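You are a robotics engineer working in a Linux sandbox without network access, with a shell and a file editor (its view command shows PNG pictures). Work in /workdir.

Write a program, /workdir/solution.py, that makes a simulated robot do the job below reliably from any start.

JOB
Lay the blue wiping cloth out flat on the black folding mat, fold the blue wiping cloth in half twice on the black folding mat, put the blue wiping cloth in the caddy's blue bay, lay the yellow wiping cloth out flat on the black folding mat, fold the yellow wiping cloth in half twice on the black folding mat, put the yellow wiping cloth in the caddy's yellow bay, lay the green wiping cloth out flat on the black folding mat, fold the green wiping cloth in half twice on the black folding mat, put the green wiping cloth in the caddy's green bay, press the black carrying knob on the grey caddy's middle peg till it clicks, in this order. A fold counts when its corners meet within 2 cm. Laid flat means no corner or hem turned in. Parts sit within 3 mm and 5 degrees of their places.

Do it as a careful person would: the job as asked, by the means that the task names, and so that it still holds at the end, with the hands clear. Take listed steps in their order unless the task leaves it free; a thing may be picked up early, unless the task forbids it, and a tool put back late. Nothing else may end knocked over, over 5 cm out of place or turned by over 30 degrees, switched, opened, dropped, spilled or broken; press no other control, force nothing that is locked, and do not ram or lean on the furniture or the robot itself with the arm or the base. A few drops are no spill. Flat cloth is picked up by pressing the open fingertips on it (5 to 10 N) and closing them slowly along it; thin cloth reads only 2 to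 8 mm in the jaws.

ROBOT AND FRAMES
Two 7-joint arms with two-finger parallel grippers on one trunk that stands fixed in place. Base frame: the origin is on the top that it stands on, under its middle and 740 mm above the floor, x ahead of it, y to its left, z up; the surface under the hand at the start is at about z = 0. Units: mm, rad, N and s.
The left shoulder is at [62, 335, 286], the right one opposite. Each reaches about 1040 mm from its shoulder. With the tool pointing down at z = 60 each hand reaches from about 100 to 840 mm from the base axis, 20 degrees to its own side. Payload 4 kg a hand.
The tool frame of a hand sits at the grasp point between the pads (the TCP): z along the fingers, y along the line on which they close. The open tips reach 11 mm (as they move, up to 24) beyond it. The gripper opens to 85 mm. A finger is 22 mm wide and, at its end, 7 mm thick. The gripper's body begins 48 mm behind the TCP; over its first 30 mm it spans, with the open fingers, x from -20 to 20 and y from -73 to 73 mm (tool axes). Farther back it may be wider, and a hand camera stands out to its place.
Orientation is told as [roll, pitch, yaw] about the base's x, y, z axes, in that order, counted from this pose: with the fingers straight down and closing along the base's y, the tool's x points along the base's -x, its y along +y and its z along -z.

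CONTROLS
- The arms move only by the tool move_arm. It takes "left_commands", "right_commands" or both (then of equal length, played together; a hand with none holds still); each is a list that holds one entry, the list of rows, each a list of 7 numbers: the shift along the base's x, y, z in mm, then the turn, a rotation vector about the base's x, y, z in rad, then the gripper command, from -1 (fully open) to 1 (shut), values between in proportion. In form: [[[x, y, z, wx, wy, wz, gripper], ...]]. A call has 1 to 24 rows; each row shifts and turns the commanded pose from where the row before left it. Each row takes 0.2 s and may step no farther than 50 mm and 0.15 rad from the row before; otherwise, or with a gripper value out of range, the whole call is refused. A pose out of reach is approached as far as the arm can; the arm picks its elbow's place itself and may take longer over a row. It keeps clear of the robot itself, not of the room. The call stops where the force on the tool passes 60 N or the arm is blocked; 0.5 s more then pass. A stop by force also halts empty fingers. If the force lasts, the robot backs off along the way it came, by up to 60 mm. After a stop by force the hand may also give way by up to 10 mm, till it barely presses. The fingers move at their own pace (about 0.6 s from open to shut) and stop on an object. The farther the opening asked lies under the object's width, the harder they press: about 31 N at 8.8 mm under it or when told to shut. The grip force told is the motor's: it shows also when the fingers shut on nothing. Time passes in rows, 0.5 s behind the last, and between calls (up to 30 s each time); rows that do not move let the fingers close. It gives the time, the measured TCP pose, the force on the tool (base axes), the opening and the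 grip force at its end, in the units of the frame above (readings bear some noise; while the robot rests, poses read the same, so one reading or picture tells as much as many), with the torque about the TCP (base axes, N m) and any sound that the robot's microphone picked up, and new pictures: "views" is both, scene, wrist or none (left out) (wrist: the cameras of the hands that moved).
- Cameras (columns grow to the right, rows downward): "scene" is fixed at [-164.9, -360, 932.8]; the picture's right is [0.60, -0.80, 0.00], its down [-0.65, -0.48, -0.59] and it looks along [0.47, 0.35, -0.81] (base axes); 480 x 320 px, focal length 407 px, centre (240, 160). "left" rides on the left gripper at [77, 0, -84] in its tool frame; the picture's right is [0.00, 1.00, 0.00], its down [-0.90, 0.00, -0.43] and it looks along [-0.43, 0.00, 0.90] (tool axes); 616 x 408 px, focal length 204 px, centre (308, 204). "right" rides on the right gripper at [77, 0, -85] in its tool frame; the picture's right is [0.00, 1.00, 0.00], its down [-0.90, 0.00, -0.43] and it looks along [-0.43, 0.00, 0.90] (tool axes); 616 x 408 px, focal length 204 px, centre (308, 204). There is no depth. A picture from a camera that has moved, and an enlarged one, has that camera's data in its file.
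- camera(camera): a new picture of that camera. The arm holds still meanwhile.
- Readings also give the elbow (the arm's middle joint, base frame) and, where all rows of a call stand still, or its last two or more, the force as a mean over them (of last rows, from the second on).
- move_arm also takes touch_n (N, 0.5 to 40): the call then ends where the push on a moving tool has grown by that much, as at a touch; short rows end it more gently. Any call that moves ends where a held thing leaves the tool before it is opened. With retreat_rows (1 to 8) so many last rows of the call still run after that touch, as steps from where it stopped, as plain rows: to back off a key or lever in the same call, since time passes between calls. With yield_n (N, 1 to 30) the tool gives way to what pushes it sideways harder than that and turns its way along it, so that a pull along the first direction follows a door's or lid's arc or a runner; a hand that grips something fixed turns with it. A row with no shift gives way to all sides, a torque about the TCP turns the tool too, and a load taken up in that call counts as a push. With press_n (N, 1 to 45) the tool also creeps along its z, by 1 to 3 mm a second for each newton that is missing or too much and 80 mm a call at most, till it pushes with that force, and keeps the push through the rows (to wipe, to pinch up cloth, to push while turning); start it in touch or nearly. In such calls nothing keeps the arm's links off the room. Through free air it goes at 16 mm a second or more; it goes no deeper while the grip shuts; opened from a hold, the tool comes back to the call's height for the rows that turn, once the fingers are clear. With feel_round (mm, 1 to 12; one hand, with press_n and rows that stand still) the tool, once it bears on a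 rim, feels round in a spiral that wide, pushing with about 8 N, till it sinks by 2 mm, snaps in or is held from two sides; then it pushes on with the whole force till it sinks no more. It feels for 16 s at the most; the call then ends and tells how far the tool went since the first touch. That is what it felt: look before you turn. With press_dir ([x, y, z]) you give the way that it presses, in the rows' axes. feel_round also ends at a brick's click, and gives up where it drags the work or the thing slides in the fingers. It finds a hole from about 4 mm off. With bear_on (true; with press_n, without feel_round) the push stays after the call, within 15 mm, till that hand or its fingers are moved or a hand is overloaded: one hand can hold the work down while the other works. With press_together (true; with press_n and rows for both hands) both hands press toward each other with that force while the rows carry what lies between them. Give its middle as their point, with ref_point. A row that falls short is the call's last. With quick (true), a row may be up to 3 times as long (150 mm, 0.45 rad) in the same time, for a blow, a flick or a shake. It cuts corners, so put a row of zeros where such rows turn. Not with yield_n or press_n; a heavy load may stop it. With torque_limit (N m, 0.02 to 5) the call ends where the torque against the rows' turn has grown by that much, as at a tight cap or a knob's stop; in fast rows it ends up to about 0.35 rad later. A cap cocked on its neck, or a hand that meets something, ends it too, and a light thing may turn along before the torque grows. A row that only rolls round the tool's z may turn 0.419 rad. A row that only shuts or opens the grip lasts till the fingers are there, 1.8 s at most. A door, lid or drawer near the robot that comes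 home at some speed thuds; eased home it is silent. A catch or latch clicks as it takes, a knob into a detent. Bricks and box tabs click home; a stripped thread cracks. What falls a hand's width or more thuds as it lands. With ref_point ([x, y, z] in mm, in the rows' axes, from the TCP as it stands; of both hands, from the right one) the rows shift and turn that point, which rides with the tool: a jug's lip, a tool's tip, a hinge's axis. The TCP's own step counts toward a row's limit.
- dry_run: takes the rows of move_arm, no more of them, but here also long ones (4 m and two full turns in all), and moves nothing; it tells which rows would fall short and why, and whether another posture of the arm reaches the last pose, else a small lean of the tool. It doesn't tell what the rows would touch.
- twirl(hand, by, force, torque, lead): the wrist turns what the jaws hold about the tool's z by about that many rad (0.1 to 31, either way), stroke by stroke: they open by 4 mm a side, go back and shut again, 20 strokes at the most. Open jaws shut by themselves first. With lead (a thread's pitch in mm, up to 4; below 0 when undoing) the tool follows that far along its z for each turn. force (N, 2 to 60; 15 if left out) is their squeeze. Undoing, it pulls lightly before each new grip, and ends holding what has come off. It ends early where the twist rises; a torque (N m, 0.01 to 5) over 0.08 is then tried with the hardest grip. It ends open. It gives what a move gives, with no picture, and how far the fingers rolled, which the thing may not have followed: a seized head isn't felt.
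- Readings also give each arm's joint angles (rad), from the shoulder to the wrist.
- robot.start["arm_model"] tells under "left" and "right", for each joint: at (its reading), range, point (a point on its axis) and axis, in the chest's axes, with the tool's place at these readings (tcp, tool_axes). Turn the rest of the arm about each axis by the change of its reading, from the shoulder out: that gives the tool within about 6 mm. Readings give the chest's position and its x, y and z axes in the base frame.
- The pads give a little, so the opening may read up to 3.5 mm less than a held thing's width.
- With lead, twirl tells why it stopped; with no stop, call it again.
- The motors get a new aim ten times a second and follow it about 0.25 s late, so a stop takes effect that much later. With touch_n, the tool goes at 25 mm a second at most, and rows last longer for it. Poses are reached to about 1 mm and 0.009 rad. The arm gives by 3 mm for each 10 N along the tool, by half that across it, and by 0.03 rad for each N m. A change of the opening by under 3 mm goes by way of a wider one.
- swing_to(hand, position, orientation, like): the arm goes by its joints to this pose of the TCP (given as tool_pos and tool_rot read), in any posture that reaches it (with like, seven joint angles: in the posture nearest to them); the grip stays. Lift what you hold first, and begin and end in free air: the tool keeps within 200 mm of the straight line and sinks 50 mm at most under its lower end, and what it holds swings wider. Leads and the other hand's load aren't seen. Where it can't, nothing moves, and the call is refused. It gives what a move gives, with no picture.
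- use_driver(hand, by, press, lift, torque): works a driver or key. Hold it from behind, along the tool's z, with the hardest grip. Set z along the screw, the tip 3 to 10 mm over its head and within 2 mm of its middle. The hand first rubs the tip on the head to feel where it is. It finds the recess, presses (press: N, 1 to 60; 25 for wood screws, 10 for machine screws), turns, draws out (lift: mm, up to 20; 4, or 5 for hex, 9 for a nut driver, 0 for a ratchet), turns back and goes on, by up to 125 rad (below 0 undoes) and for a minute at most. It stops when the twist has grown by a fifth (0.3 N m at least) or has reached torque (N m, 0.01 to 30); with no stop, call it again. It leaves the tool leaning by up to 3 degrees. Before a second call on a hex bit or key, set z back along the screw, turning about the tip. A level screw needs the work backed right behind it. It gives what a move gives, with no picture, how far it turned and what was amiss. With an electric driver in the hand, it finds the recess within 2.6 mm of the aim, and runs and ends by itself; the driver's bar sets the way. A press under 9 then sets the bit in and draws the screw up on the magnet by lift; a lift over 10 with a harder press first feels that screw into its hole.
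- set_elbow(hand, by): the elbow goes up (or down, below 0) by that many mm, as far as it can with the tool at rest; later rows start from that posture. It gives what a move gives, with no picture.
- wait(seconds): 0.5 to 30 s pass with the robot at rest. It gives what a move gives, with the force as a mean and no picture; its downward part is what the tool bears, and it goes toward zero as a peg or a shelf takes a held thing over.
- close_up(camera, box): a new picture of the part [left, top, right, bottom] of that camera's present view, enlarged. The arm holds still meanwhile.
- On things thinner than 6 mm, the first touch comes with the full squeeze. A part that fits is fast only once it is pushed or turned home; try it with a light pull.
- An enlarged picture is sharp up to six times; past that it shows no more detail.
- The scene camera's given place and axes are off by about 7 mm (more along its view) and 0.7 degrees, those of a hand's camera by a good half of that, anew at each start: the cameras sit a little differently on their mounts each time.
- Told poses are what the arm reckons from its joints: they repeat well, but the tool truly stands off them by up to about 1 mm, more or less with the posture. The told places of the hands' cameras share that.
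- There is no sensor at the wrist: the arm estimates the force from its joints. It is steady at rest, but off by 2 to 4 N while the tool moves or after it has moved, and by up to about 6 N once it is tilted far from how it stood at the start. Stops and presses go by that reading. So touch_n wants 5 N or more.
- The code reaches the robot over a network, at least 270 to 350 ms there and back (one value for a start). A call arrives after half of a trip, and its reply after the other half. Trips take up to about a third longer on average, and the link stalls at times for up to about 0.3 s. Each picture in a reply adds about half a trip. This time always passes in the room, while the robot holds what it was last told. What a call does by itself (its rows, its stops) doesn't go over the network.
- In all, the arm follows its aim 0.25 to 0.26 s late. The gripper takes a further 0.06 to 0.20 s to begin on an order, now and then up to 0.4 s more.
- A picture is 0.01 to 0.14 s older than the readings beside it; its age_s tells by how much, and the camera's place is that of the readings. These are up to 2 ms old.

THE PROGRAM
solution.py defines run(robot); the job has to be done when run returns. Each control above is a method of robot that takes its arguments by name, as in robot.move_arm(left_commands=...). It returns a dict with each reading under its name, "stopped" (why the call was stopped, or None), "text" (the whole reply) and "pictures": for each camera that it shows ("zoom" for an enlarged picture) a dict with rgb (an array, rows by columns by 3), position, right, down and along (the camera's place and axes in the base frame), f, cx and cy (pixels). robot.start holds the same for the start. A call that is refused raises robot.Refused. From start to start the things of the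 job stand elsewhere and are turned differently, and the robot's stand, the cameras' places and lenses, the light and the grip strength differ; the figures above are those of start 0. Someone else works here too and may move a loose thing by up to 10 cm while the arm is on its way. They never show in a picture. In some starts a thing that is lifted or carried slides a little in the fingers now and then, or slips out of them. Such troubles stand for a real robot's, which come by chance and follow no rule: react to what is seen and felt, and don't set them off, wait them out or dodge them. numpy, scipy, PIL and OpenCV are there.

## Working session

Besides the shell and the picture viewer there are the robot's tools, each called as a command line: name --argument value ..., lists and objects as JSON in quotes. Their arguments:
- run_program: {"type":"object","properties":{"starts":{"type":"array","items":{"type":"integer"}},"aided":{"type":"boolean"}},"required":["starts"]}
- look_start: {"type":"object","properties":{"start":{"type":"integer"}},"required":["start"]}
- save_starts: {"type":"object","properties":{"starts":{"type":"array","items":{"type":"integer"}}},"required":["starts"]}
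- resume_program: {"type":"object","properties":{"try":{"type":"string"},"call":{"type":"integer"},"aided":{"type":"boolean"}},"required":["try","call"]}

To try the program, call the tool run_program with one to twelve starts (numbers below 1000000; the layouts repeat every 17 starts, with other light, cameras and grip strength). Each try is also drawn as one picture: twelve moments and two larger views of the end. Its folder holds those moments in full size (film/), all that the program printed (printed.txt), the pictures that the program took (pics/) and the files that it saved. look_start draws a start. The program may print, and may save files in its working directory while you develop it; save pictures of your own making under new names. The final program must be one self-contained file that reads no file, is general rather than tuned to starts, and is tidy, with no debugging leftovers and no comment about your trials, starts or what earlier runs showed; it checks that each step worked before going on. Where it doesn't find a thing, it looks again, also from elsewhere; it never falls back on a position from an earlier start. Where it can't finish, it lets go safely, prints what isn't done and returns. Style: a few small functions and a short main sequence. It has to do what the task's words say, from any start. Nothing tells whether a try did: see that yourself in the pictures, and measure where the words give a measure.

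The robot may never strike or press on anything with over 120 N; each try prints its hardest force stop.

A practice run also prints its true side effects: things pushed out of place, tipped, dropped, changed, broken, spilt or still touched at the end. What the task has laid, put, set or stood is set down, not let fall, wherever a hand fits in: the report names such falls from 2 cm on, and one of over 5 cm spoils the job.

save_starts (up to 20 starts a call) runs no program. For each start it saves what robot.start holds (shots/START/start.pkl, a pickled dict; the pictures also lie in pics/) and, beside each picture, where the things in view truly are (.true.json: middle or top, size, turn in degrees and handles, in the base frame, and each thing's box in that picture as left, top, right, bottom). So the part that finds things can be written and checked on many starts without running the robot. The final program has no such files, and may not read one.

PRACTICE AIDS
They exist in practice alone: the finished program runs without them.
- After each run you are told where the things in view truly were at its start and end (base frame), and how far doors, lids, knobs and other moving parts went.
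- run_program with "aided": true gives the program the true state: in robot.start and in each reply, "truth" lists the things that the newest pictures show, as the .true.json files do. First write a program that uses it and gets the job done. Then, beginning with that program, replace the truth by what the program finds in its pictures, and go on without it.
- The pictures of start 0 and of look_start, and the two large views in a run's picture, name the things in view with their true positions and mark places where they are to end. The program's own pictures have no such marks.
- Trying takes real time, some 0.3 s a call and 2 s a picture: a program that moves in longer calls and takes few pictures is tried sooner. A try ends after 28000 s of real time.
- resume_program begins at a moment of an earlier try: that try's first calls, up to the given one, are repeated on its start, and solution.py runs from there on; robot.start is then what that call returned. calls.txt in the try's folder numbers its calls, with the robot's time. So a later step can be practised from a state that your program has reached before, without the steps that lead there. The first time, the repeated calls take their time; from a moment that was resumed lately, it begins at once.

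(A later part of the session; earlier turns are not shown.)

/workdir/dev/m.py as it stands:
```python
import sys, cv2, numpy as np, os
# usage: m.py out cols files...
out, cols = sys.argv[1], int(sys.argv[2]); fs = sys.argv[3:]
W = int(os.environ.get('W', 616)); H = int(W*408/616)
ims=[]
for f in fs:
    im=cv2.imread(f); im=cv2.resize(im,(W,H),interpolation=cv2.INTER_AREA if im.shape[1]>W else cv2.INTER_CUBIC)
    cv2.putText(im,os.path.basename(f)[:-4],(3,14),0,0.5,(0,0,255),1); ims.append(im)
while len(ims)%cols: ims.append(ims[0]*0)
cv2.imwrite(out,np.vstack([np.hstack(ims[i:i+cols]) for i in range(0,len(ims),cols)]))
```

run_program --starts '[14,23,28,31,6,7,8,33,11,9,13,16]' --aided true

```text
start 14: the program ran to its end; ended at 369 s after 127 calls; force stops 0; side effects: none; picture: runs/090_start14/film.png
truly, at the start (base frame, mm): blue wiping cloth middle [319.0, -78.0, 17.0], its own corners [[386.0, 1.0, 3.0], [354.0, -95.0, 3.0], [305.0, -214.0, 31.0], [276.0, -33.0, 3.0]], 40% lying open; black folding mat top [310.0, -95.0, 2.0], turned -90.0 degrees; yellow wiping cloth middle [195.0, -398.0, 15.0], its own corners [[142.0, -400.0, 20.0], [166.0, -466.0, 1.0], [321.0, -356.0, 1.0], [161.0, -288.0, 2.0]], 39% lying open; green wiping cloth middle [449.0, -397.0, 16.0], its own corners [[330.0, -329.0, 1.0], [484.0, -328.0, 1.0], [545.0, -393.0, 1.0], [457.0, -519.0, 7.0]], 41% lying open; caddy's green bay top [393.0, 165.0, 4.0], turned -90.0 degrees; black carrying knob middle [490.0, 304.0, 26.0], turned -108.0 degrees; hairnet box middle [620.0, -460.0, 35.0], turned -87.0 degrees; glove box middle [620.0, 140.0, 30.0], turned -93.0 degrees; hand paste tin middle [620.0, -260.0, 30.0], turned -90.0 degrees; grey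 caddy middle [310.0, 248.0, 27.0], turned -90.0 degrees; swab box middle [620.0, -70.0, 23.0], turned -91.0 degrees
truly, at the end (base frame, mm): blue wiping cloth middle [371.0, -31.0, 7.0], its own corners [[303.0, 21.0, 7.0], [310.0, 24.0, 6.0], [320.0, 31.0, 3.0], [338.0, 17.0, 3.0]], 26% lying open; black folding mat top [310.0, -95.0, 2.0], turned -90.0 degrees; caddy's blue bay top [228.0, 165.0, 4.0], turned -90.0 degrees; yellow wiping cloth middle [195.0, -398.0, 15.0], its own corners [[142.0, -400.0, 20.0], [166.0, -466.0, 1.0], [321.0, -356.0, 1.0], [161.0, -288.0, 2.0]], 39% lying open; caddy's yellow bay top [228.0, 330.0, 4.0], turned -90.0 degrees; green wiping cloth middle [449.0, -397.0, 16.0], its own corners [[330.0, -329.0, 1.0], [484.0, -328.0, 1.0], [545.0, -393.0, 1.0], [457.0, -519.0, 7.0]], 41% lying open; caddy's green bay top [393.0, 165.0, 4.0], turned -90.0 degrees; black carrying knob middle [490.0, 304.0, 26.0], turned -108.0 degrees; grey caddy middle [310.0, 248.0, 27.0], turned -90.0 degrees; glove box middle [620.0, 140.0, 30.0], turned -93.0 degrees; swab box middle [620.0, -70.0, 23.0], turned -91.0 degrees; hand paste tin middle [620.0, -260.0, 30.0], turned -90.0 degrees

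start 23: the program ran to its end; ended at 615 s after 247 calls; force stops 0; side effects: none; picture: runs/090_start23/film.png
truly, at the start (base frame, mm): blue wiping cloth middle [374.0, -57.0, 20.0], its own corners [[415.0, 31.0, 3.0], [406.0, -72.0, 3.0], [375.0, -175.0, 3.0], [318.0, -11.0, 22.0]], 32% lying open; black folding mat top [360.0, -95.0, 2.0], turned -90.0 degrees; caddy's blue bay top [278.0, 165.0, 4.0], turned -90.0 degrees; yellow wiping cloth middle [275.0, -389.0, 15.0], its own corners [[225.0, -398.0, 25.0], [237.0, -458.0, 1.0], [407.0, -368.0, 4.0], [226.0, -275.0, 5.0]], 43% lying open; caddy's yellow bay top [278.0, 330.0, 4.0], turned -90.0 degrees; green wiping cloth middle [492.0, -421.0, 14.0], its own corners [[391.0, -338.0, 1.0], [535.0, -395.0, 1.0], [592.0, -435.0, 1.0], [520.0, -530.0, 7.0]], 40% lying open; caddy's green bay top [443.0, 165.0, 4.0], turned -90.0 degrees; black carrying knob middle [474.0, 357.0, 29.0], turned -14.0 degrees; grey caddy middle [360.0, 248.0, 27.0], turned -90.0 degrees; glove box middle [670.0, 140.0, 30.0], turned -93.0 degrees; swab box middle [670.0, -70.0, 23.0], turned -91.0 degrees; hand paste tin middle [670.0, -260.0, 30.0], turned -90.0 degrees; hairnet box middle [670.0, -460.0, 35.0], turned -87.0 degrees
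truly, at the end (base frame, mm): blue wiping cloth middle [418.0, 193.0, 30.0], its own corners [[423.0, 270.0, 42.0], [415.0, 169.0, 7.0], [368.0, 179.0, 7.0], [410.0, 235.0, 5.0]], 14% lying open; black folding mat top [360.0, -95.0, 2.0], turned -90.0 degrees; caddy's blue bay top [278.0, 165.0, 4.0], turned -90.0 degrees; yellow wiping cloth middle [275.0, -389.0, 15.0], its own corners [[225.0, -398.0, 25.0], [237.0, -458.0, 1.0], [407.0, -368.0, 4.0], [226.0, -275.0, 5.0]], 43% lying open; caddy's yellow bay top [278.0, 330.0, 4.0], turned -90.0 degrees; green wiping cloth middle [492.0, -421.0, 14.0], its own corners [[391.0, -338.0, 1.0], [535.0, -395.0, 1.0], [592.0, -435.0, 1.0], [520.0, -530.0, 7.0]], 40% lying open; caddy's green bay top [443.0, 165.0, 4.0], turned -90.0 degrees; black carrying knob middle [474.0, 357.0, 29.0], turned -14.0 degrees; grey caddy middle [360.0, 248.0, 27.0], turned -90.0 degrees; glove box middle [670.0, 140.0, 30.0], turned -93.0 degrees; swab box middle [670.0, -70.0, 23.0], turned -91.0 degrees
Stopped: the blue cloth was not found. Not done: folding and stowing the blue cloth, folding and stowing the yellow cloth, folding and stowing the green cloth, pressing the knob on.

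start 28: the program ran to its end; ended at 404 s after 145 calls; force stops 0; side effects: none; picture: runs/090_start28/film.png
truly, at the start (base frame, mm): blue wiping cloth middle [344.0, -61.0, 17.0], its own corners [[392.0, 33.0, 3.0], [395.0, -99.0, 4.0], [367.0, -183.0, 7.0], [296.0, -14.0, 3.0]], 40% lying open; black folding mat top [360.0, -95.0, 2.0], turned -90.0 degrees; caddy's blue bay top [278.0, 165.0, 4.0], turned -90.0 degrees; yellow wiping cloth middle [272.0, -370.0, 14.0], its own corners [[187.0, -371.0, 1.0], [208.0, -444.0, 1.0], [371.0, -325.0, 1.0], [228.0, -249.0, 5.0]], 46% lying open; caddy's yellow bay top [278.0, 330.0, 4.0], turned -90.0 degrees; green wiping cloth middle [501.0, -436.0, 15.0], its own corners [[388.0, -363.0, 1.0], [531.0, -388.0, 1.0], [592.0, -434.0, 1.0], [510.0, -556.0, 7.0]], 39% lying open; caddy's green bay top [443.0, 165.0, 4.0], turned -90.0 degrees; black carrying knob middle [423.0, 280.0, 29.0], turned -14.0 degrees; glove box middle [670.0, 140.0, 30.0], turned -93.0 degrees; grey caddy middle [360.0, 248.0, 27.0], turned -90.0 degrees; swab box middle [670.0, -70.0, 23.0], turned -91.0 degrees; hand paste tin middle [670.0, -260.0, 30.0], turned -90.0 degrees; hairnet box middle [670.0, -460.0, 35.0], turned -87.0 degrees
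truly, at the end (base frame, mm): blue wiping cloth middle [354.0, -47.0, 7.0], its own corners [[340.0, 18.0, 3.0], [353.0, 38.0, 3.0], [365.0, 47.0, 5.0], [337.0, 19.0, 3.0]], 29% lying open; black folding mat top [360.0, -95.0, 2.0], turned -90.0 degrees; caddy's blue bay top [278.0, 165.0, 4.0], turned -90.0 degrees; yellow wiping cloth middle [272.0, -370.0, 14.0], its own corners [[187.0, -371.0, 1.0], [208.0, -444.0, 1.0], [371.0, -325.0, 1.0], [228.0, -249.0, 5.0]], 46% lying open; caddy's yellow bay top [278.0, 330.0, 4.0], turned -90.0 degrees; green wiping cloth middle [501.0, -436.0, 15.0], its own corners [[388.0, -363.0, 1.0], [531.0, -388.0, 1.0], [592.0, -434.0, 1.0], [510.0, -556.0, 7.0]], 39% lying open; caddy's green bay top [443.0, 165.0, 4.0], turned -90.0 degrees; black carrying knob middle [423.0, 280.0, 29.0], turned -14.0 degrees; grey caddy middle [360.0, 248.0, 27.0], turned -90.0 degrees; glove box middle [670.0, 140.0, 30.0], turned -93.0 degrees; swab box middle [670.0, -70.0, 23.0], turned -91.0 degrees

start 31: the program ran to its end; ended at 476 s after 166 calls; force stops 0; side effects: none; picture: runs/090_start31/film.png
truly, at the start (base frame, mm): blue wiping cloth middle [319.0, -78.0, 17.0], its own corners [[386.0, 1.0, 3.0], [354.0, -95.0, 3.0], [305.0, -214.0, 31.0], [276.0, -33.0, 3.0]], 40% lying open; black folding mat top [310.0, -95.0, 2.0], turned -90.0 degrees; caddy's blue bay top [228.0, 165.0, 4.0], turned -90.0 degrees; yellow wiping cloth middle [195.0, -398.0, 15.0], its own corners [[142.0, -400.0, 20.0], [166.0, -466.0, 1.0], [321.0, -356.0, 1.0], [161.0, -288.0, 2.0]], 39% lying open; caddy's yellow bay top [228.0, 330.0, 4.0], turned -90.0 degrees; green wiping cloth middle [449.0, -397.0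, 16.0], its own corners [[330.0, -329.0, 1.0], [484.0, -328.0, 1.0], [545.0, -393.0, 1.0], [457.0, -519.0, 7.0]], 41% lying open; caddy's green bay top [393.0, 165.0, 4.0], turned -90.0 degrees; black carrying knob middle [490.0, 304.0, 26.0], turned -108.0 degrees; swab box middle [620.0, -70.0, 23.0], turned -91.0 degrees; glove box middle [620.0, 140.0, 30.0], turned -93.0 degrees; hairnet box middle [620.0, -460.0, 35.0], turned -87.0 degrees; hand paste tin middle [620.0, -260.0, 30.0], turned -90.0 degrees; grey caddy middle [310.0, 248.0, 27.0], turned -90.0 degrees
truly, at the end (base frame, mm): blue wiping cloth middle [403.0, -39.0, 7.0], its own corners [[354.0, 17.0, 22.0], [396.0, 37.0, 15.0], [392.0, 46.0, 4.0], [393.0, 39.0, 3.0]], 26% lying open; black folding mat top [310.0, -95.0, 2.0], turned -90.0 degrees; caddy's blue bay top [228.0, 165.0, 4.0], turned -90.0 degrees; yellow wiping cloth middle [195.0, -398.0, 15.0], its own corners [[142.0, -400.0, 20.0], [166.0, -466.0, 1.0], [321.0, -356.0, 1.0], [161.0, -288.0, 2.0]], 39% lying open; green wiping cloth middle [449.0, -397.0, 16.0], its own corners [[330.0, -329.0, 1.0], [484.0, -328.0, 1.0], [545.0, -393.0, 1.0], [457.0, -519.0, 7.0]], 41% lying open; caddy's green bay top [393.0, 165.0, 4.0], turned -90.0 degrees; black carrying knob middle [490.0, 304.0, 26.0], turned -108.0 degrees; grey caddy middle [310.0, 248.0, 27.0], turned -90.0 degrees; glove box middle [620.0, 140.0, 30.0], turned -93.0 degrees; swab box middle [620.0, -70.0, 23.0], turned -91.0 degrees; hand paste tin middle [620.0, -260.0, 30.0], turned -90.0 degrees

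start 6: the program ran to its end; ended at 433 s after 156 calls; force stops 0; side effects: none; picture: runs/090_start6/film.png
truly, at the start (base frame, mm): blue wiping cloth middle [374.0, -57.0, 20.0], its own corners [[415.0, 31.0, 3.0], [406.0, -72.0, 3.0], [375.0, -175.0, 3.0], [318.0, -11.0, 22.0]], 32% lying open; black folding mat top [360.0, -95.0, 2.0], turned -90.0 degrees; caddy's blue bay top [278.0, 165.0, 4.0], turned -90.0 degrees; yellow wiping cloth middle [275.0, -389.0, 15.0], its own corners [[225.0, -398.0, 25.0], [237.0, -458.0, 1.0], [407.0, -368.0, 4.0], [226.0, -275.0, 5.0]], 43% lying open; caddy's yellow bay top [278.0, 330.0, 4.0], turned -90.0 degrees; green wiping cloth middle [492.0, -421.0, 14.0], its own corners [[391.0, -338.0, 1.0], [535.0, -395.0, 1.0], [592.0, -435.0, 1.0], [520.0, -530.0, 7.0]], 40% lying open; caddy's green bay top [443.0, 165.0, 4.0], turned -90.0 degrees; black carrying knob middle [474.0, 357.0, 29.0], turned -14.0 degrees; grey caddy middle [360.0, 248.0, 27.0], turned -90.0 degrees; glove box middle [670.0, 140.0, 30.0], turned -93.0 degrees; hand paste tin middle [670.0, -260.0, 30.0], turned -90.0 degrees; hairnet box middle [670.0, -460.0, 35.0], turned -87.0 degrees; swab box middle [670.0, -70.0, 23.0], turned -91.0 degrees
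truly, at the end (base frame, mm): blue wiping cloth middle [371.0, -47.0, 7.0], its own corners [[358.0, 20.0, 3.0], [312.0, 18.0, 7.0], [341.0, 36.0, 6.0], [353.0, 21.0, 3.0]], 30% lying open; black folding mat top [360.0, -95.0, 2.0], turned -90.0 degrees; caddy's blue bay top [278.0, 165.0, 4.0], turned -90.0 degrees; yellow wiping cloth middle [275.0, -389.0, 15.0], its own corners [[225.0, -398.0, 25.0], [237.0, -458.0, 1.0], [407.0, -368.0, 4.0], [226.0, -275.0, 5.0]], 43% lying open; caddy's yellow bay top [278.0, 330.0, 4.0], turned -90.0 degrees; green wiping cloth middle [492.0, -421.0, 14.0], its own corners [[391.0, -338.0, 1.0], [535.0, -395.0, 1.0], [592.0, -435.0, 1.0], [520.0, -530.0, 7.0]], 40% lying open; caddy's green bay top [443.0, 165.0, 4.0], turned -90.0 degrees; black carrying knob middle [474.0, 357.0, 29.0], turned -14.0 degrees; grey caddy middle [360.0, 248.0, 27.0], turned -90.0 degrees; glove box middle [670.0, 140.0, 30.0], turned -93.0 degrees; swab box middle [670.0, -70.0, 23.0], turned -91.0 degrees

start 7: the program ran to its end; ended at 340 s after 114 calls; force stops 0; side effects: none; picture: runs/090_start7/film.png
truly, at the start (base frame, mm): blue wiping cloth middle [342.0, -68.0, 16.0], its own corners [[394.0, 14.0, 3.0], [400.0, -107.0, 4.0], [337.0, -195.0, 3.0], [310.0, -10.0, 3.0]], 41% lying open; black folding mat top [360.0, -95.0, 2.0], turned -90.0 degrees; caddy's blue bay top [278.0, 166.0, 4.0], turned -90.0 degrees; yellow wiping cloth middle [242.0, -366.0, 15.0], its own corners [[189.0, -378.0, 14.0], [237.0, -451.0, 1.0], [284.0, -270.0, 1.0], [160.0, -277.0, 1.0]], 39% lying open; caddy's yellow bay top [278.0, 331.0, 4.0], turned -90.0 degrees; green wiping cloth middle [507.0, -389.0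, 16.0], its own corners [[386.0, -335.0, 3.0], [544.0, -330.0, 1.0], [587.0, -367.0, 1.0], [547.0, -503.0, 7.0]], 39% lying open; caddy's green bay top [443.0, 166.0, 4.0], turned -90.0 degrees; black carrying knob middle [475.0, 313.0, 29.0], turned -21.0 degrees; glove box middle [670.0, 140.0, 30.0], turned -93.0 degrees; swab box middle [670.0, -70.0, 23.0], turned -91.0 degrees; grey caddy middle [360.0, 248.0, 27.0], turned -90.0 degrees; hand paste tin middle [670.0, -260.0, 30.0], turned -90.0 degrees
truly, at the end (base frame, mm): blue wiping cloth middle [350.0, -24.0, 9.0], its own corners [[308.0, 43.0, 3.0], [307.0, 14.0, 31.0], [314.0, 47.0, 16.0], [300.0, 43.0, 3.0]], 25% lying open; black folding mat top [360.0, -95.0, 2.0], turned -90.0 degrees; caddy's blue bay top [278.0, 166.0, 4.0], turned -90.0 degrees; yellow wiping cloth middle [242.0, -366.0, 15.0], its own corners [[189.0, -378.0, 14.0], [237.0, -451.0, 1.0], [284.0, -270.0, 1.0], [160.0, -277.0, 1.0]], 39% lying open; caddy's yellow bay top [278.0, 331.0, 4.0], turned -90.0 degrees; green wiping cloth middle [507.0, -389.0, 16.0], its own corners [[386.0, -335.0, 3.0], [544.0, -330.0, 1.0], [587.0, -367.0, 1.0], [547.0, -503.0, 7.0]], 39% lying open; caddy's green bay top [443.0, 166.0, 4.0], turned -90.0 degrees; black carrying knob middle [475.0, 313.0, 29.0], turned -21.0 degrees; grey caddy middle [360.0, 248.0, 27.0], turned -90.0 degrees; glove box middle [670.0, 140.0, 30.0], turned -93.0 degrees; swab box middle [670.0, -70.0, 23.0], turned -91.0 degrees

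start 8: the program ran to its end; ended at 486 s after 184 calls; force stops 0; side effects: none; picture: runs/090_start8/film.png
truly, at the start (base frame, mm): blue wiping cloth middle [361.0, -55.0, 16.0], its own corners [[411.0, 36.0, 3.0], [421.0, -78.0, 3.0], [356.0, -182.0, 3.0], [312.0, -21.0, 3.0]], 44% lying open; black folding mat top [360.0, -95.0, 2.0], turned -90.0 degrees; caddy's blue bay top [278.0, 165.0, 4.0], turned -90.0 degrees; yellow wiping cloth middle [262.0, -342.0, 20.0], its own corners [[208.0, -341.0, 13.0], [224.0, -433.0, 9.0], [354.0, -282.0, 1.0], [231.0, -246.0, 1.0]], 35% lying open; green wiping cloth middle [489.0, -428.0, 15.0], its own corners [[395.0, -331.0, 2.0], [531.0, -386.0, 1.0], [581.0, -450.0, 1.0], [477.0, -552.0, 5.0]], 41% lying open; caddy's green bay top [443.0, 165.0, 4.0], turned -90.0 degrees; black carrying knob middle [510.0, 385.0, 29.0], turned -56.0 degrees; glove box middle [670.0, 140.0, 30.0], turned -93.0 degrees; hand paste tin middle [670.0, -260.0, 30.0], turned -90.0 degrees; swab box middle [670.0, -70.0, 23.0], turned -91.0 degrees; hairnet box middle [670.0, -460.0, 35.0], turned -87.0 degrees; grey caddy middle [360.0, 248.0, 27.0], turned -90.0 degrees
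truly, at the end (base frame, mm): blue wiping cloth middle [360.0, -22.0, 9.0], its own corners [[355.0, 43.0, 3.0], [320.0, 40.0, 3.0], [353.0, 52.0, 5.0], [355.0, 44.0, 4.0]], 26% lying open; black folding mat top [360.0, -95.0, 2.0], turned -90.0 degrees; caddy's blue bay top [278.0, 165.0, 4.0], turned -90.0 degrees; yellow wiping cloth middle [262.0, -342.0, 20.0], its own corners [[208.0, -341.0, 13.0], [224.0, -433.0, 9.0], [355.0, -283.0, 1.0], [231.0, -246.0, 1.0]], 35% lying open; green wiping cloth middle [489.0, -428.0, 15.0], its own corners [[395.0, -331.0, 2.0], [531.0, -386.0, 1.0], [581.0, -450.0, 1.0], [477.0, -552.0, 5.0]], 41% lying open; caddy's green bay top [443.0, 165.0, 4.0], turned -90.0 degrees; black carrying knob middle [510.0, 385.0, 29.0], turned -56.0 degrees; grey caddy middle [360.0, 248.0, 27.0], turned -90.0 degrees; glove box middle [670.0, 140.0, 30.0], turned -93.0 degrees; swab box middle [670.0, -70.0, 23.0], turned -91.0 degrees

start 33: the program ran to its end; ended at 294 s after 111 calls; force stops 0; side effects: none; picture: runs/090_start33/film.png
truly, at the start (base frame, mm): blue wiping cloth middle [382.0, -69.0, 17.0], its own corners [[461.0, -6.0, 3.0], [442.0, -111.0, 3.0], [359.0, -199.0, 3.0], [341.0, -18.0, 3.0]], 43% lying open; black folding mat top [360.0, -95.0, 2.0], turned -90.0 degrees; caddy's blue bay top [278.0, 165.0, 4.0], turned -90.0 degrees; yellow wiping cloth middle [256.0, -346.0, 16.0], its own corners [[209.0, -352.0, 18.0], [220.0, -447.0, 1.0], [360.0, -290.0, 1.0], [189.0, -246.0, 3.0]], 41% lying open; caddy's yellow bay top [278.0, 330.0, 4.0], turned -90.0 degrees; green wiping cloth middle [494.0, -443.0, 16.0], its own corners [[365.0, -417.0, 2.0], [513.0, -388.0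, 1.0], [582.0, -390.0, 1.0], [530.0, -519.0, 1.0]], 38% lying open; caddy's green bay top [443.0, 165.0, 4.0], turned -90.0 degrees; black carrying knob middle [377.0, 332.0, 29.0], turned 37.0 degrees; grey caddy middle [360.0, 248.0, 27.0], turned -90.0 degrees; glove box middle [670.0, 140.0, 30.0], turned -93.0 degrees; swab box middle [670.0, -70.0, 23.0], turned -91.0 degrees; hand paste tin middle [670.0, -260.0, 30.0], turned -90.0 degrees; hairnet box middle [670.0, -460.0, 35.0], turned -87.0 degrees
truly, at the end (base frame, mm): blue wiping cloth middle [352.0, -77.0, 5.0], its own corners [[350.0, 61.0, 2.0], [283.0, -174.0, 3.0], [278.0, -203.0, 5.0], [283.0, 41.0, 3.0]], 57% lying open; black folding mat top [360.0, -95.0, 2.0], turned -90.0 degrees; caddy's blue bay top [278.0, 165.0, 4.0], turned -90.0 degrees; yellow wiping cloth middle [256.0, -346.0, 16.0], its own corners [[209.0, -352.0, 18.0], [220.0, -447.0, 1.0], [360.0, -290.0, 1.0], [189.0, -246.0, 3.0]], 41% lying open; caddy's yellow bay top [278.0, 330.0, 4.0], turned -90.0 degrees; green wiping cloth middle [494.0, -443.0, 16.0], its own corners [[365.0, -417.0, 2.0], [513.0, -388.0, 1.0], [582.0, -390.0, 1.0], [530.0, -519.0, 1.0]], 38% lying open; caddy's green bay top [443.0, 165.0, 4.0], turned -90.0 degrees; black carrying knob middle [377.0, 332.0, 29.0], turned 37.0 degrees; grey caddy middle [360.0, 248.0, 27.0], turned -90.0 degrees; glove box middle [670.0, 140.0, 30.0], turned -93.0 degrees; swab box middle [670.0, -70.0, 23.0], turned -91.0 degrees
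Stopped: a fold of the blue cloth is uneven. Not done: folding and stowing the blue cloth, folding and stowing the yellow cloth, folding and stowing the green cloth, pressing the knob on.

start 11: the program ran to its end; ended at 319 s after 111 calls; force stops 0; side effects: none; picture: runs/090_start11/film.png
truly, at the start (base frame, mm): blue wiping cloth middle [344.0, -61.0, 17.0], its own corners [[392.0, 33.0, 3.0], [395.0, -99.0, 4.0], [367.0, -183.0, 7.0], [296.0, -14.0, 3.0]], 40% lying open; black folding mat top [360.0, -95.0, 2.0], turned -90.0 degrees; caddy's blue bay top [278.0, 165.0, 4.0], turned -90.0 degrees; yellow wiping cloth middle [272.0, -370.0, 14.0], its own corners [[187.0, -371.0, 1.0], [208.0, -444.0, 1.0], [371.0, -325.0, 1.0], [228.0, -249.0, 5.0]], 46% lying open; caddy's yellow bay top [278.0, 330.0, 4.0], turned -90.0 degrees; green wiping cloth middle [501.0, -436.0, 15.0], its own corners [[388.0, -363.0, 1.0], [531.0, -388.0, 1.0], [592.0, -434.0, 1.0], [510.0, -556.0, 7.0]], 39% lying open; caddy's green bay top [443.0, 165.0, 4.0], turned -90.0 degrees; black carrying knob middle [423.0, 280.0, 29.0], turned -14.0 degrees; grey caddy middle [360.0, 248.0, 27.0], turned -90.0 degrees; glove box middle [670.0, 140.0, 30.0], turned -93.0 degrees; hairnet box middle [670.0, -460.0, 35.0], turned -87.0 degrees; hand paste tin middle [670.0, -260.0, 30.0], turned -90.0 degrees; swab box middle [670.0, -70.0, 23.0], turned -91.0 degrees
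truly, at the end (base frame, mm): blue wiping cloth middle [330.0, -28.0, 7.0], its own corners [[270.0, 24.0, 3.0], [270.0, 34.0, 3.0], [303.0, 51.0, 3.0], [265.0, 14.0, 3.0]], 29% lying open; black folding mat top [360.0, -95.0, 2.0], turned -90.0 degrees; caddy's blue bay top [278.0, 165.0, 4.0], turned -90.0 degrees; yellow wiping cloth middle [272.0, -370.0, 14.0], its own corners [[187.0, -371.0, 1.0], [208.0, -444.0, 1.0], [371.0, -325.0, 1.0], [228.0, -249.0, 5.0]], 46% lying open; caddy's yellow bay top [278.0, 330.0, 4.0], turned -90.0 degrees; green wiping cloth middle [501.0, -436.0, 15.0], its own corners [[388.0, -363.0, 1.0], [531.0, -388.0, 1.0], [592.0, -434.0, 1.0], [510.0, -556.0, 7.0]], 39% lying open; caddy's green bay top [443.0, 165.0, 4.0], turned -90.0 degrees; black carrying knob middle [423.0, 280.0, 29.0], turned -14.0 degrees; glove box middle [670.0, 140.0, 30.0], turned -93.0 degrees; grey caddy middle [360.0, 248.0, 27.0], turned -90.0 degrees; swab box middle [670.0, -70.0, 23.0], turned -91.0 degrees

start 9: the program ran to its end; ended at 467 s after 168 calls; force stops 0; side effects: none; picture: runs/090_start9/film.png
truly, at the start (base frame, mm): blue wiping cloth middle [348.0, -61.0, 18.0], its own corners [[416.0, 16.0, 3.0], [400.0, -90.0, 3.0], [339.0, -179.0, 9.0], [314.0, -16.0, 3.0]], 39% lying open; black folding mat top [360.0, -95.0, 2.0], turned -90.0 degrees; caddy's blue bay top [278.0, 165.0, 4.0], turned -90.0 degrees; yellow wiping cloth middle [266.0, -385.0, 14.0], its own corners [[183.0, -419.0, 16.0], [220.0, -466.0, 1.0], [388.0, -343.0, 1.0], [211.0, -273.0, 1.0]], 42% lying open; caddy's yellow bay top [278.0, 330.0, 4.0], turned -90.0 degrees; green wiping cloth middle [461.0, -359.0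, 18.0], its own corners [[383.0, -287.0, 31.0], [505.0, -300.0, 1.0], [546.0, -341.0, 1.0], [501.0, -475.0, 5.0]], 34% lying open; caddy's green bay top [443.0, 165.0, 4.0], turned -90.0 degrees; black carrying knob middle [424.0, 351.0, 29.0], turned 86.0 degrees; hand paste tin middle [670.0, -260.0, 30.0], turned -90.0 degrees; grey caddy middle [360.0, 248.0, 27.0], turned -90.0 degrees; glove box middle [670.0, 140.0, 30.0], turned -93.0 degrees; hairnet box middle [670.0, -460.0, 35.0], turned -87.0 degrees; swab box middle [670.0, -70.0, 23.0], turned -91.0 degrees
truly, at the end (base frame, mm): blue wiping cloth middle [413.0, -37.0, 17.0], its own corners [[418.0, 23.0, 3.0], [430.0, 18.0, 3.0], [379.0, 20.0, 4.0], [389.0, 27.0, 4.0]], 19% lying open; black folding mat top [360.0, -95.0, 2.0], turned -90.0 degrees; caddy's blue bay top [278.0, 165.0, 4.0], turned -90.0 degrees; yellow wiping cloth middle [266.0, -385.0, 14.0], its own corners [[183.0, -419.0, 16.0], [220.0, -466.0, 1.0], [388.0, -343.0, 1.0], [211.0, -273.0, 1.0]], 42% lying open; caddy's yellow bay top [278.0, 330.0, 4.0], turned -90.0 degrees; green wiping cloth middle [461.0, -359.0, 18.0], its own corners [[383.0, -287.0, 31.0], [505.0, -300.0, 1.0], [546.0, -341.0, 1.0], [501.0, -475.0, 5.0]], 34% lying open; caddy's green bay top [443.0, 165.0, 4.0], turned -90.0 degrees; black carrying knob middle [424.0, 351.0, 29.0], turned 86.0 degrees; grey caddy middle [360.0, 248.0, 27.0], turned -90.0 degrees; glove box middle [670.0, 140.0, 30.0], turned -93.0 degrees; swab box middle [670.0, -70.0, 23.0], turned -91.0 degrees

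start 13: the program ran to its end; ended at 669 s after 257 calls; force stops 0; side effects: none; picture: runs/090_start13/film.png
truly, at the start (base frame, mm): blue wiping cloth middle [366.0, -52.0, 18.0], its own corners [[398.0, 32.0, 3.0], [431.0, -91.0, 3.0], [403.0, -107.0, 13.0], [326.0, -14.0, 3.0]], 33% lying open; black folding mat top [360.0, -95.0, 2.0], turned -90.0 degrees; caddy's blue bay top [278.0, 165.0, 4.0], turned -90.0 degrees; yellow wiping cloth middle [261.0, -361.0, 15.0], its own corners [[202.0, -364.0, 15.0], [218.0, -454.0, 1.0], [342.0, -287.0, 1.0], [216.0, -246.0, 4.0]], 41% lying open; caddy's yellow bay top [278.0, 330.0, 4.0], turned -90.0 degrees; green wiping cloth middle [476.0, -349.0, 14.0], its own corners [[403.0, -265.0, 5.0], [513.0, -309.0, 1.0], [572.0, -333.0, 1.0], [498.0, -465.0, 6.0]], 37% lying open; caddy's green bay top [443.0, 165.0, 4.0], turned -90.0 degrees; black carrying knob middle [493.0, 373.0, 29.0], turned -53.0 degrees; hairnet box middle [670.0, -460.0, 35.0], turned -87.0 degrees; hand paste tin middle [670.0, -260.0, 30.0], turned -90.0 degrees; grey caddy middle [360.0, 248.0, 27.0], turned -90.0 degrees; swab box middle [670.0, -70.0, 23.0], turned -91.0 degrees; glove box middle [670.0, 140.0, 30.0], turned -93.0 degrees
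truly, at the end (base frame, mm): blue wiping cloth middle [407.0, 181.0, 23.0], its own corners [[474.0, 252.0, 38.0], [417.0, 239.0, 21.0], [456.0, 200.0, 22.0], [446.0, 125.0, 13.0]], 20% lying open; black folding mat top [360.0, -95.0, 2.0], turned -90.0 degrees; caddy's blue bay top [278.0, 165.0, 4.0], turned -90.0 degrees; yellow wiping cloth middle [261.0, -361.0, 15.0], its own corners [[202.0, -364.0, 15.0], [218.0, -454.0, 1.0], [342.0, -287.0, 1.0], [216.0, -246.0, 4.0]], 41% lying open; caddy's yellow bay top [278.0, 330.0, 4.0], turned -90.0 degrees; green wiping cloth middle [476.0, -349.0, 14.0], its own corners [[403.0, -265.0, 5.0], [513.0, -309.0, 1.0], [572.0, -333.0, 1.0], [498.0, -465.0, 6.0]], 37% lying open; caddy's green bay top [443.0, 165.0, 4.0], turned -90.0 degrees; black carrying knob middle [493.0, 373.0, 29.0], turned -53.0 degrees; grey caddy middle [360.0, 248.0, 27.0], turned -90.0 degrees; glove box middle [670.0, 140.0, 30.0], turned -93.0 degrees; swab box middle [670.0, -70.0, 23.0], turned -91.0 degrees
Stopped: the blue cloth was not found. Not done: folding and stowing the blue cloth, folding and stowing the yellow cloth, folding and stowing the green cloth, pressing the knob on.

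start 16: the program ran to its end; ended at 527 s after 198 calls; force stops 0; side effects: none; picture: runs/090_start16/film.png
truly, at the start (base frame, mm): blue wiping cloth middle [382.0, -69.0, 17.0], its own corners [[461.0, -6.0, 3.0], [442.0, -111.0, 3.0], [359.0, -199.0, 3.0], [341.0, -18.0, 3.0]], 43% lying open; black folding mat top [360.0, -95.0, 2.0], turned -90.0 degrees; caddy's blue bay top [278.0, 165.0, 4.0], turned -90.0 degrees; yellow wiping cloth middle [256.0, -346.0, 16.0], its own corners [[209.0, -352.0, 18.0], [220.0, -447.0, 1.0], [360.0, -290.0, 1.0], [189.0, -246.0, 3.0]], 41% lying open; caddy's yellow bay top [278.0, 330.0, 4.0], turned -90.0 degrees; green wiping cloth middle [494.0, -443.0, 16.0], its own corners [[365.0, -417.0, 2.0], [513.0, -388.0, 1.0], [582.0, -390.0, 1.0], [530.0, -519.0, 1.0]], 38% lying open; caddy's green bay top [443.0, 165.0, 4.0], turned -90.0 degrees; black carrying knob middle [377.0, 332.0, 29.0], turned 37.0 degrees; grey caddy middle [360.0, 248.0, 27.0], turned -90.0 degrees; hairnet box middle [670.0, -460.0, 35.0], turned -87.0 degrees; glove box middle [670.0, 140.0, 30.0], turned -93.0 degrees; hand paste tin middle [670.0, -260.0, 30.0], turned -90.0 degrees; swab box middle [670.0, -70.0, 23.0], turned -91.0 degrees
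truly, at the end (base frame, mm): blue wiping cloth middle [376.0, -38.0, 14.0], its own corners [[384.0, 35.0, 3.0], [356.0, 0.0, 4.0], [397.0, 18.0, 6.0], [380.0, 35.0, 3.0]], 19% lying open; black folding mat top [360.0, -95.0, 2.0], turned -90.0 degrees; caddy's blue bay top [278.0, 165.0, 4.0], turned -90.0 degrees; yellow wiping cloth middle [256.0, -346.0, 16.0], its own corners [[209.0, -352.0, 18.0], [220.0, -447.0, 1.0], [362.0, -292.0, 1.0], [189.0, -246.0, 3.0]], 41% lying open; caddy's yellow bay top [278.0, 330.0, 4.0], turned -90.0 degrees; green wiping cloth middle [494.0, -443.0, 16.0], its own corners [[365.0, -417.0, 2.0], [513.0, -388.0, 1.0], [582.0, -390.0, 1.0], [530.0, -519.0, 1.0]], 38% lying open; caddy's green bay top [443.0, 165.0, 4.0], turned -90.0 degrees; black carrying knob middle [377.0, 332.0, 29.0], turned 37.0 degrees; grey caddy middle [360.0, 248.0, 27.0], turned -90.0 degrees; glove box middle [670.0, 140.0, 30.0], turned -93.0 degrees; swab box middle [670.0, -70.0, 23.0], turned -91.0 degrees
```

```bash
cd /workdir; for d in runs/090*; do echo "== ${d##*start}"; grep -h "RES\|EXC\|Error\|leant" $d/log.txt | sed 's/^ *RES //' | cut -c1-150; done
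```

```text
== 11
stroke [20,24] [19,24] b [-10,-14] sp 53 53
== 13
Mb [-2,1] z 13 g 2.10 [0,-2] c 2.30 [-2,0] up [-11,0] laid [-12,-2] sp 7 23
stroke [-14,-1] [-14,-1] b [0,0] sp 23 23
Fc [-14,-1] z 21 g 0.00 [0,-2] FAIL nip
stroke [-13,-3] [-13,-3] b [0,0] sp 23 23
Gb [-13,-3] z 20 g 2.30 [0,0] FAIL a corner of the blue cloth is not where it was
Mc [-10,-3] z 26 g 2.80 [0,0] FAIL the fingers did not get round the layers
Fb [-8,-3] z 17 g 2.80 [0,0] c 2.30 [0,4] up [-2,6] laid [-6,6] sp 12 21
stroke [-14,2] [-13,3] b [10,0] sp 21 19
Gc [-13,3] z 36 g 2.80 [0,2] c 5.30 [44,6] up [40,6] laid [15,-38] sp 19 87
== 14
Mb [-5,-2] z 13 g 1.60 [0,-1] c 2.40 [-3,0] up [-11,2] laid [-17,0] sp 11 35
stroke [-22,-2] [-22,-2] b [18,4] sp 35 35
== 16
Fc [-2,-6] z 18 g 2.00 [6,-4] c 2.30 [9,-4] up [5,-4] laid [7,-8] sp 20 28
stroke [5,-14] [5,-13] b [0,0] sp 28 27
Mc [5,-13] z 20 g 2.90 [2,-3] c 2.90 [18,4] up [6,2] laid [-4,-9] sp 27 40
stroke [6,-20] [6,-16] b [-4,6] sp 34 29
Mb [6,-16] z 19 g 2.00 [0,0] c 2.90 [0,0] up [-5,2] laid [-8,0] sp 29 31
stroke [-2,-18] [-0,-16] b [0,5] sp 32 29
Gc [0,-16] z 21 g 2.00 [0,-2] c 2.00 [14,-8] up [-4,-8] laid [-6,-10] sp 29 44
stroke [-6,-26] [-6,-26] b [-0.5,0] sp 44 44
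== 23
stroke [12,8] [12,8] b [0,0] sp 22 22
Fc [12,8] z 24 g 2.70 [0,-4] c 2.40 [1,-5] up [-10,-7] laid [-2,-12] sp 22 21
stroke [11,-4] [11,-4] b [0,0] sp 21 21
Fb [11,-4] z 19 g 2.40 [1,-2] c 2.40 [4,0] up [-1,0] laid [0,-2] sp 21 21
stroke [12,-6] [12,-6] b [0,0.5] sp 20 21
Mb [12,-6] z 19 g 1.90 [0,0] c 2.40 [2,1] up [-4,-1] laid [-11,-5] sp 21 23
Gb [1,-10] z 22 g 1.60 [0,-2] c 3.50 [-21,-73] up [-28,-56] laid [-37,-62] sp 23 102
== 28
stroke [1,16] [1,15] b [0,0] sp 21 21
Gc [1,15] z 21 g 2.80 [6,1] c 1.60 [40,9] up [30,10] laid [20,9] sp 21 40
stroke [21,24] [20,24] b [-8,-9] sp 40 39
== 31
Fb [2,0] z 15 g 0.00 [0,0] FAIL nip
Fc [2,0] z 14 g 3.10 [1,-1] c 2.40 [7,4] up [0,3] laid [0,5] sp 10 11
Gc [3,6] z 32 g 2.80 [-1,-2] c 4.50 [-26,-17] up [-42,-8] laid [-22,-20] sp 11 46
stroke [-21,-15] [-18,-16] b [0,1] sp 46 51
== 33
== 6
Gb [4,8] z 23 g 0.80 [0,0] FAIL a hand lost its hold or was stopped on the way
Gc [4,8] z 22 g 1.60 [0,-1] c 1.60 [-4,-3] up [-27,2] laid [-36,-2] sp 13 51
stroke [-32,6] [-29,6] b [6.5,-1] sp 52 46
== 7
Gc [2,4] z 22 g 1.90 [0,-1] c 3.20 [22,-11] up [-50,-22] laid [6,-14] sp 10 39
stroke [8,-12] [6,-12] b [-6,8] sp 41 40
== 8
Mc [2,6] z 22 g 2.80 [-1,0] c 2.50 [1,2] up [-4,-1] laid [-7,-2] sp 11 13
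Gc [-5,3] z 22 g 1.70 [1,1] c 3.60 [2,-1] up [-14,0] laid [-23,-4] sp 13 54
stroke [-26,-0] [-18,2] b [1,-0.5] sp 51 35
== 9
stroke [6,12] [5,12] b [-4,-7] sp 19 18
Gb [5,12] z 18 g 2.10 [-4,-6] c 3.50 [1,-6] up [-30,-8] laid [-3,-9] sp 18 16
Mc [2,4] z 26 g 2.10 [0,0] c 3.50 [2,0] up [-16,12] laid [-45,0] sp 16 56
stroke [-43,2] [-40,3] b [36,-5] sp 55 51
```

```bash
cd /workdir
cat > dev/t16.py <<'E'
import glob,sys,numpy as np
def f(v): return ','.join(map(str,np.round(v).astype(int)))
for d in sorted(sum((glob.glob(f'runs/{a}*') for a in sys.argv[1:]),[])):
    k=0
    for l in open(d+'/log.txt'):
        w=l.split()
        if 'TRUTH knob' in l: continue
        if 'ACT fold' in l: k=1
        if 'FAILED' in l: k=0
        if k and 'TRUTH' in l: c=np.array(eval(w[3]),float)
        if k==1 and 'TRUTH' in l and w[2]=='up': u=c
        if k==1 and 'TRUTH' in l and w[2]=='folded':
            o=np.argsort(c[:,1]); r=sorted(o[:2],key=lambda i:-u[i,0]); le=sorted(o[2:],key=lambda i:-u[i,0]); order=[le[0],le[1],r[1],r[0]]; k=2
            e=c[order]; out=[d[6:8]+':'+d.split('start')[1],'f1 L',f((e[1]-e[0])[:2]),'R',f((e[2]-e[3])[:2])]; nc=0; continue
        if k==2 and w[0]=='CORNER': seen=np.array(eval(w[1]))
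        if k==2 and 'TRUTH' in l:
            e=c[order]
            if w[2]=='corner':
                out+=['see',f(seen-(e[2:] if nc==0 else e[:2]).mean(0)[:2])]+(['R',f(e[2]-e[3])] if nc==0 else []); nc+=1
            if w[2]=='clamp': out+=['cl',f(e[2:].mean(0)[:2]-seen),'R',f(e[2]-e[3])]
            if w[2] in('end','folded'): out+=['|',f(e[2:].mean(0)-e[:2].mean(0))]
            if w[2]=='folded': print(*out,'R',f(e[2]-e[3]),'=',int(np.linalg.norm(c[:,None]-c,axis=2).max())); k=0
E
python3 dev/t16.py 089
```

```text
89:11 f1 L -1,3 R -6,7 see 2,-4 R -1,6,0 cl -11,12 R -2,8,6 see 2,0 | 0,-17,22 | -2,-9,6 | -2,-10,5 R -1,0,-6 = 13
89:14 f1 L 0,-3 R -2,4 see 0,-2 R -1,4,1 cl -4,10 R -1,5,2 see 0,0 | 5,-14,20 | 4,-7,10 | 3,-7,7 R 0,0,-4 = 13
89:14 f1 L -2,0 R -7,-3 see -2,1 R -1,-4,0 cl -2,2 R -1,-3,3 see 0,4 | 0,-11,18 | 4,2,10 | 5,2,10 R 1,6,1 = 13
89:14 f1 L -4,4 R -5,2 see 0,-2 R -1,3,1 cl -8,8 R 3,-3,3 see 0,4 | 2,-12,22 | 0,-5,4 | 1,-5,4 R 3,6,1 = 10
89:14 f1 L -1,4 R -5,-1 see -2,1 R -3,0,1 cl 0,5 R -5,6,9 see 0,2 | 8,-12,28 | 6,2,2 | 5,2,2 R -2,2,-1 = 7
89:15 f1 L -11,-9 R -10,-7 see -4,2 R -7,-9,3 cl -1,4 R -10,-6,16 see -3,4 | 2,-16,22 | 2,-2,8 | 0,-4,8 R -7,17,-8 = 20
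89:15 f1 L -3,-1 R -2,-2 see 1,5 R 0,-2,4 cl -8,12 R 3,3,9 see -1,4 | -2,-2,27 | -5,6,1 | -6,6,1 R 0,6,-2 = 11
89:16 f1 L -61,50 R 9,7 see 0,-2 R 4,7,1 cl -4,8 R 5,9,-4 see -28,23 | -26,2,27 | -24,16,10 | -26,16,8 R 2,-17,-5 = 80
89:16 f1 L -2,1 R 8,4 see -2,0 R 5,4,2 cl -5,6 R 2,8,-5 see 5,5 | 5,-8,22 | 7,4,5 | 6,4,4 R 3,-8,-1 = 12
89:16 f1 L -4,4 R -7,-4 see 0,0 R -2,-5,0 cl -6,6 R -3,-5,8 see 2,4 | 2,-20,30 | -2,-1,8 | -2,-1,7 R -1,11,-1 = 11
89:23 f1 L -3,3 R -5,4 see 0,-2 R -5,3,0 cl -6,5 R -9,4,5 see -2,1 | 4,-18,28 | -4,-4,10 | -4,-4,9 R -4,2,-6 = 13
89:28 f1 L -5,0 R -4,-2 see 2,6 R -1,-1,1 cl -6,5 R -2,2,4 see 3,14 | 7,-2,30 | 4,14,0 | 4,14,0 R -1,3,-1 = 17
89:28 f1 L 0,-5 R -6,-5 see 3,9 R -2,-6,8 cl -12,6 R 1,-2,11 see 1,8 | 3,2,30 | -2,15,0 | -2,15,0 R 2,12,-4 = 21
89:28 f1 L -6,-5 R -7,-4 see 0,3 R -2,-6,-2 cl -15,6 R -4,-7,5 see 2,9 | -6,-11,27 | -4,4,6 | -4,3,6 R -4,8,1 = 11
89:28 f1 L -5,-3 R -4,3 see 8,4 R -7,3,13 cl -11,6 R 0,4,9 see -1,4 | -1,-3,31 | -4,9,3 | -4,9,2 R 0,5,-5 = 12
89:3 f1 L -4,1 R 9,-5 see 4,-2 R 4,-5,0 cl -14,7 R 4,-2,4 see 0,3 | -8,-12,21 | -8,-7,14 | -10,-6,10 R 2,0,0 = 16
89:3 f1 L -11,8 R -6,3 see 3,-1 R -2,4,0 cl -14,6 R -1,-2,1 see -4,10 | -9,-16,22 | -10,-2,7 | -10,-2,6 R -1,5,0 = 15
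89:3 f1 L -3,2 R 0,2 see 2,0 R 0,1,7 cl -11,12 R 0,9,9 see 0,3 | 0,-11,22 | -2,-2,7 | -2,-2,6 R 1,3,-7 = 11
89:31 f1 L -4,2 R -2,4 see -2,-3 R 0,6,1 cl -4,8 R 0,4,0 see -3,2 | 3,-16,24 | 0,-6,6 | 0,-6,6 R 1,-1,-1 = 9
89:31 f1 L -11,-6 R -4,-1 see -2,4 R -3,-1,0 cl -2,6 R 3,-4,6 see -7,-1 | 1,-13,26 | 0,1,0 | 0,1,0 R 4,9,-2 = 10
89:31 f1 L -5,-4 R -2,1 see -1,2 R -2,2,-1 cl -5,6 R 0,1,3 see -3,2 | 2,-5,22 | 0,4,2 | 0,4,2 R 1,4,-1 = 6
89:5 f1 L -4,-6 R -4,3 see -2,3 R -2,2,-1 cl -8,7 R -1,0,-1 see 0,2 | 0,-12,26 | 0,0,9 | 0,0,7 R -2,1,0 = 7
89:5 f1 L -4,1 R -7,0 see -4,2 R -4,3,0 cl -4,6 R -7,1,0 see -4,0 | 4,-11,30 | 2,4,8 | 2,4,8 R -3,3,-1 = 10
89:5 f1 L -5,5 R -5,7 see -2,-2 R -1,7,1 cl -5,7 R -2,6,2 see -3,1 | 2,-16,28 | 0,-6,10 | -2,-5,8 R 1,-2,-1 = 11
89:7 f1 L 7,2 R 0,-4 see 2,-2 R 1,-3,0 cl -7,12 R 2,3,12 see 0,-2 | 1,-22,26 | -2,-4,4 | -2,-5,4 R 3,8,2 = 10
89:7 f1 L 7,1 R -3,-2 see 2,-2 R -1,-3,0 cl -8,16 R 1,-2,6 see 0,0 | 0,-13,23 | -2,-5,4 | -3,-6,4 R 3,10,3 = 13
89:7 f1 L -4,-3 R 3,4 see 0,-4 R 3,4,1 cl -7,9 R 2,2,-8 see 2,0 | 4,-18,26 | 2,-3,6 | 2,-3,6 R 0,-7,1 = 10
89:8 f1 L 2,-5 R -9,-6 see -5,-2 R -14,-8,2 cl -5,6 R -12,-6,13 see 2,5 | 8,-6,20 | 14,2,16 | 16,0,5 R -24,27,-18 = 40
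```

```bash
cd /workdir; grep -A1 "CORNER\|CALIB" runs/089_start28/log.txt | grep -v "^--\|^#" | cut -c1-110 | head -6;  grep -B1 -A3 "FOLDED" runs/089_start28/log.txt | cut -c1-130 | head -3; W=300 python3 dev/m.py v/a.png 4 $(ls runs/089_start28/c*corner.jpg | head -8); sed -n 1,75p src/b_see.py
```

```text
   CALIB right [360.1, -94.0, 1.5, -9.1, -3.1]
   CALIB left [360.5, 248.1, -1.7, -5.0, -0.5]
   CORNER [296,-211] [290,-209]
   TRUTH blue corner [[279,29,11],[284,29,3],[295,-216,3],[294,-217,4]] open 0.46 top 80 spread 246 c [341,-89
   CORNER [286,43] [276,40]
   TRUTH blue corner [[282,30,14],[284,28,3],[289,-77,101],[288,-74,103]] open 0.32 top 103 spread 107 c [339,
#77 [405] t=225.3 close blue_fold 
   FOLDED [127,257] 0.96 0.01 [341,-83] 52.21
   TRUTH blue folded [[278,37,13],[283,37,3],[284,-206,3],[280,-208,4]] open 0.53 top 15 spread 245 c [339,-84,4] t 225


# ---------------------------------------------------------------- seeing

class Plan:
    """A picture redrawn on a level plane, one pixel to the millimetre."""

    def __init__(self, picture, centre, half=260, z=4.0):
        self.picture, self.origin = picture, centre - half
        x, y = np.meshgrid(*(start + np.arange(2 * half) for start in self.origin))
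        self.points = np.dstack([x, y])
        rays = np.dstack([x, y, np.full_like(x, z)]) - picture["position"]
        slopes = rays @ np.c_[picture["right"], picture["down"]] / np.maximum(rays @ picture["along"], 1)[..., None]
        pixels = (picture["f"] * slopes + (picture["cx"] - 0.5, picture["cy"] - 0.5)).astype(np.float32)
        above_fingers = slopes[..., 1] < 0.16
        self.seen = ((pixels >= 0) & (pixels <= picture["rgb"].shape[1::-1])).all(2) & above_fingers
        rgb = cv2.remap(np.float32(picture["rgb"]), pixels, None, cv2.INTER_LINEAR, borderMode=cv2.BORDER_REPLICATE)
        rgb = cv2.GaussianBlur(rgb, (0, 0), 0.6)
        greys = rgb[self.seen & (np.ptp(rgb, axis=2) < 0.3 * rgb.max(2))]
        cast = np.median(greys / greys.mean(1, keepdims=True), axis=0) if len(greys) else 1.0
        self.rgb = np.float32(rgb / cast)
        self.hue, self.saturation, self.value = cv2.split(cv2.cvtColor(self.rgb, cv2.COLOR_RGB2HSV))

    def coloured(self, colour):
        low, high = HUES[colour]
        vivid = (self.saturation > 0.28) & (self.saturation * self.value > 14)
        return self.seen & vivid & (self.hue > low) & (self.hue < high)

    def outlines(self, mask, least):
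        """The outlines of the patches of at least that area, largest first, anticlockwise in 1 mm steps."""
        mask = cv2.morphologyEx(np.uint8(mask), cv2.MORPH_CLOSE, np.ones((3, 3), np.uint8))
        mask = cv2.morphologyEx(mask, cv2.MORPH_OPEN, np.ones((3, 3), np.uint8))
        found = cv2.findContours(mask, cv2.RETR_EXTERNAL, cv2.CHAIN_APPROX_NONE)[0]
        rings = []
        for contour in sorted(found, key=cv2.contourArea, reverse=True):
            if cv2.contourArea(contour) > least:
                ring = gaussian_filter1d(contour[::-1, 0] + self.origin, 1.0, axis=0, mode="wrap")
                along = np.cumsum(length(ring - np.roll(ring, 1, 0)))
                rings.append(np.column_stack([np.interp(np.arange(along[-1]), along, part, period=along[-1])
                                              for part in ring.T]))
        return rings


class Box:
    """The smallest rectangle round some points; its first axis is the one nearest to x."""

    def __init__(self, points):
        angle = np.radians((cv2.minAreaRect(np.float32(points))[2] + 45) % 90 - 45)
        self.angle, self.axes = angle, np.array([heading(angle), across(heading(angle))])
        local = points @ self.axes.T
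        self.centre, self.size = (local.min(0) + local.max(0)) / 2 @ self.axes, np.ptp(local, axis=0)
        self.filled = area(points) / self.size.prod()

    def holds(self, points, margin=0.0):
        return (abs((points - self.centre) @ self.axes.T) < self.size / 2 + margin).all(-1)


def area(ring):
    return cv2.contourArea(np.float32(ring))


def find_mat(picture, centre):
    plan = Plan(picture, centre, z=2)
    dark = plan.seen & (plan.value < 0.55 * np.percentile(plan.value[plan.seen], 75)) & (plan.saturation < 0.3)
    dark = cv2.morphologyEx(np.uint8(dark), cv2.MORPH_OPEN, np.ones((9, 9), np.uint8))
    for ring in plan.outlines(dark, 25000):
        box = Box(cv2.convexHull(np.float32(ring))[:, 0])
        if SIDE + 20 < box.size.min() and box.size.max() < 420 and box.filled > 0.9:
            return box
    return None


def find_label(plan, colour):
    """The coloured square on the floor of a bay."""
    for ring in plan.outlines(plan.coloured(colour), 5000):
```

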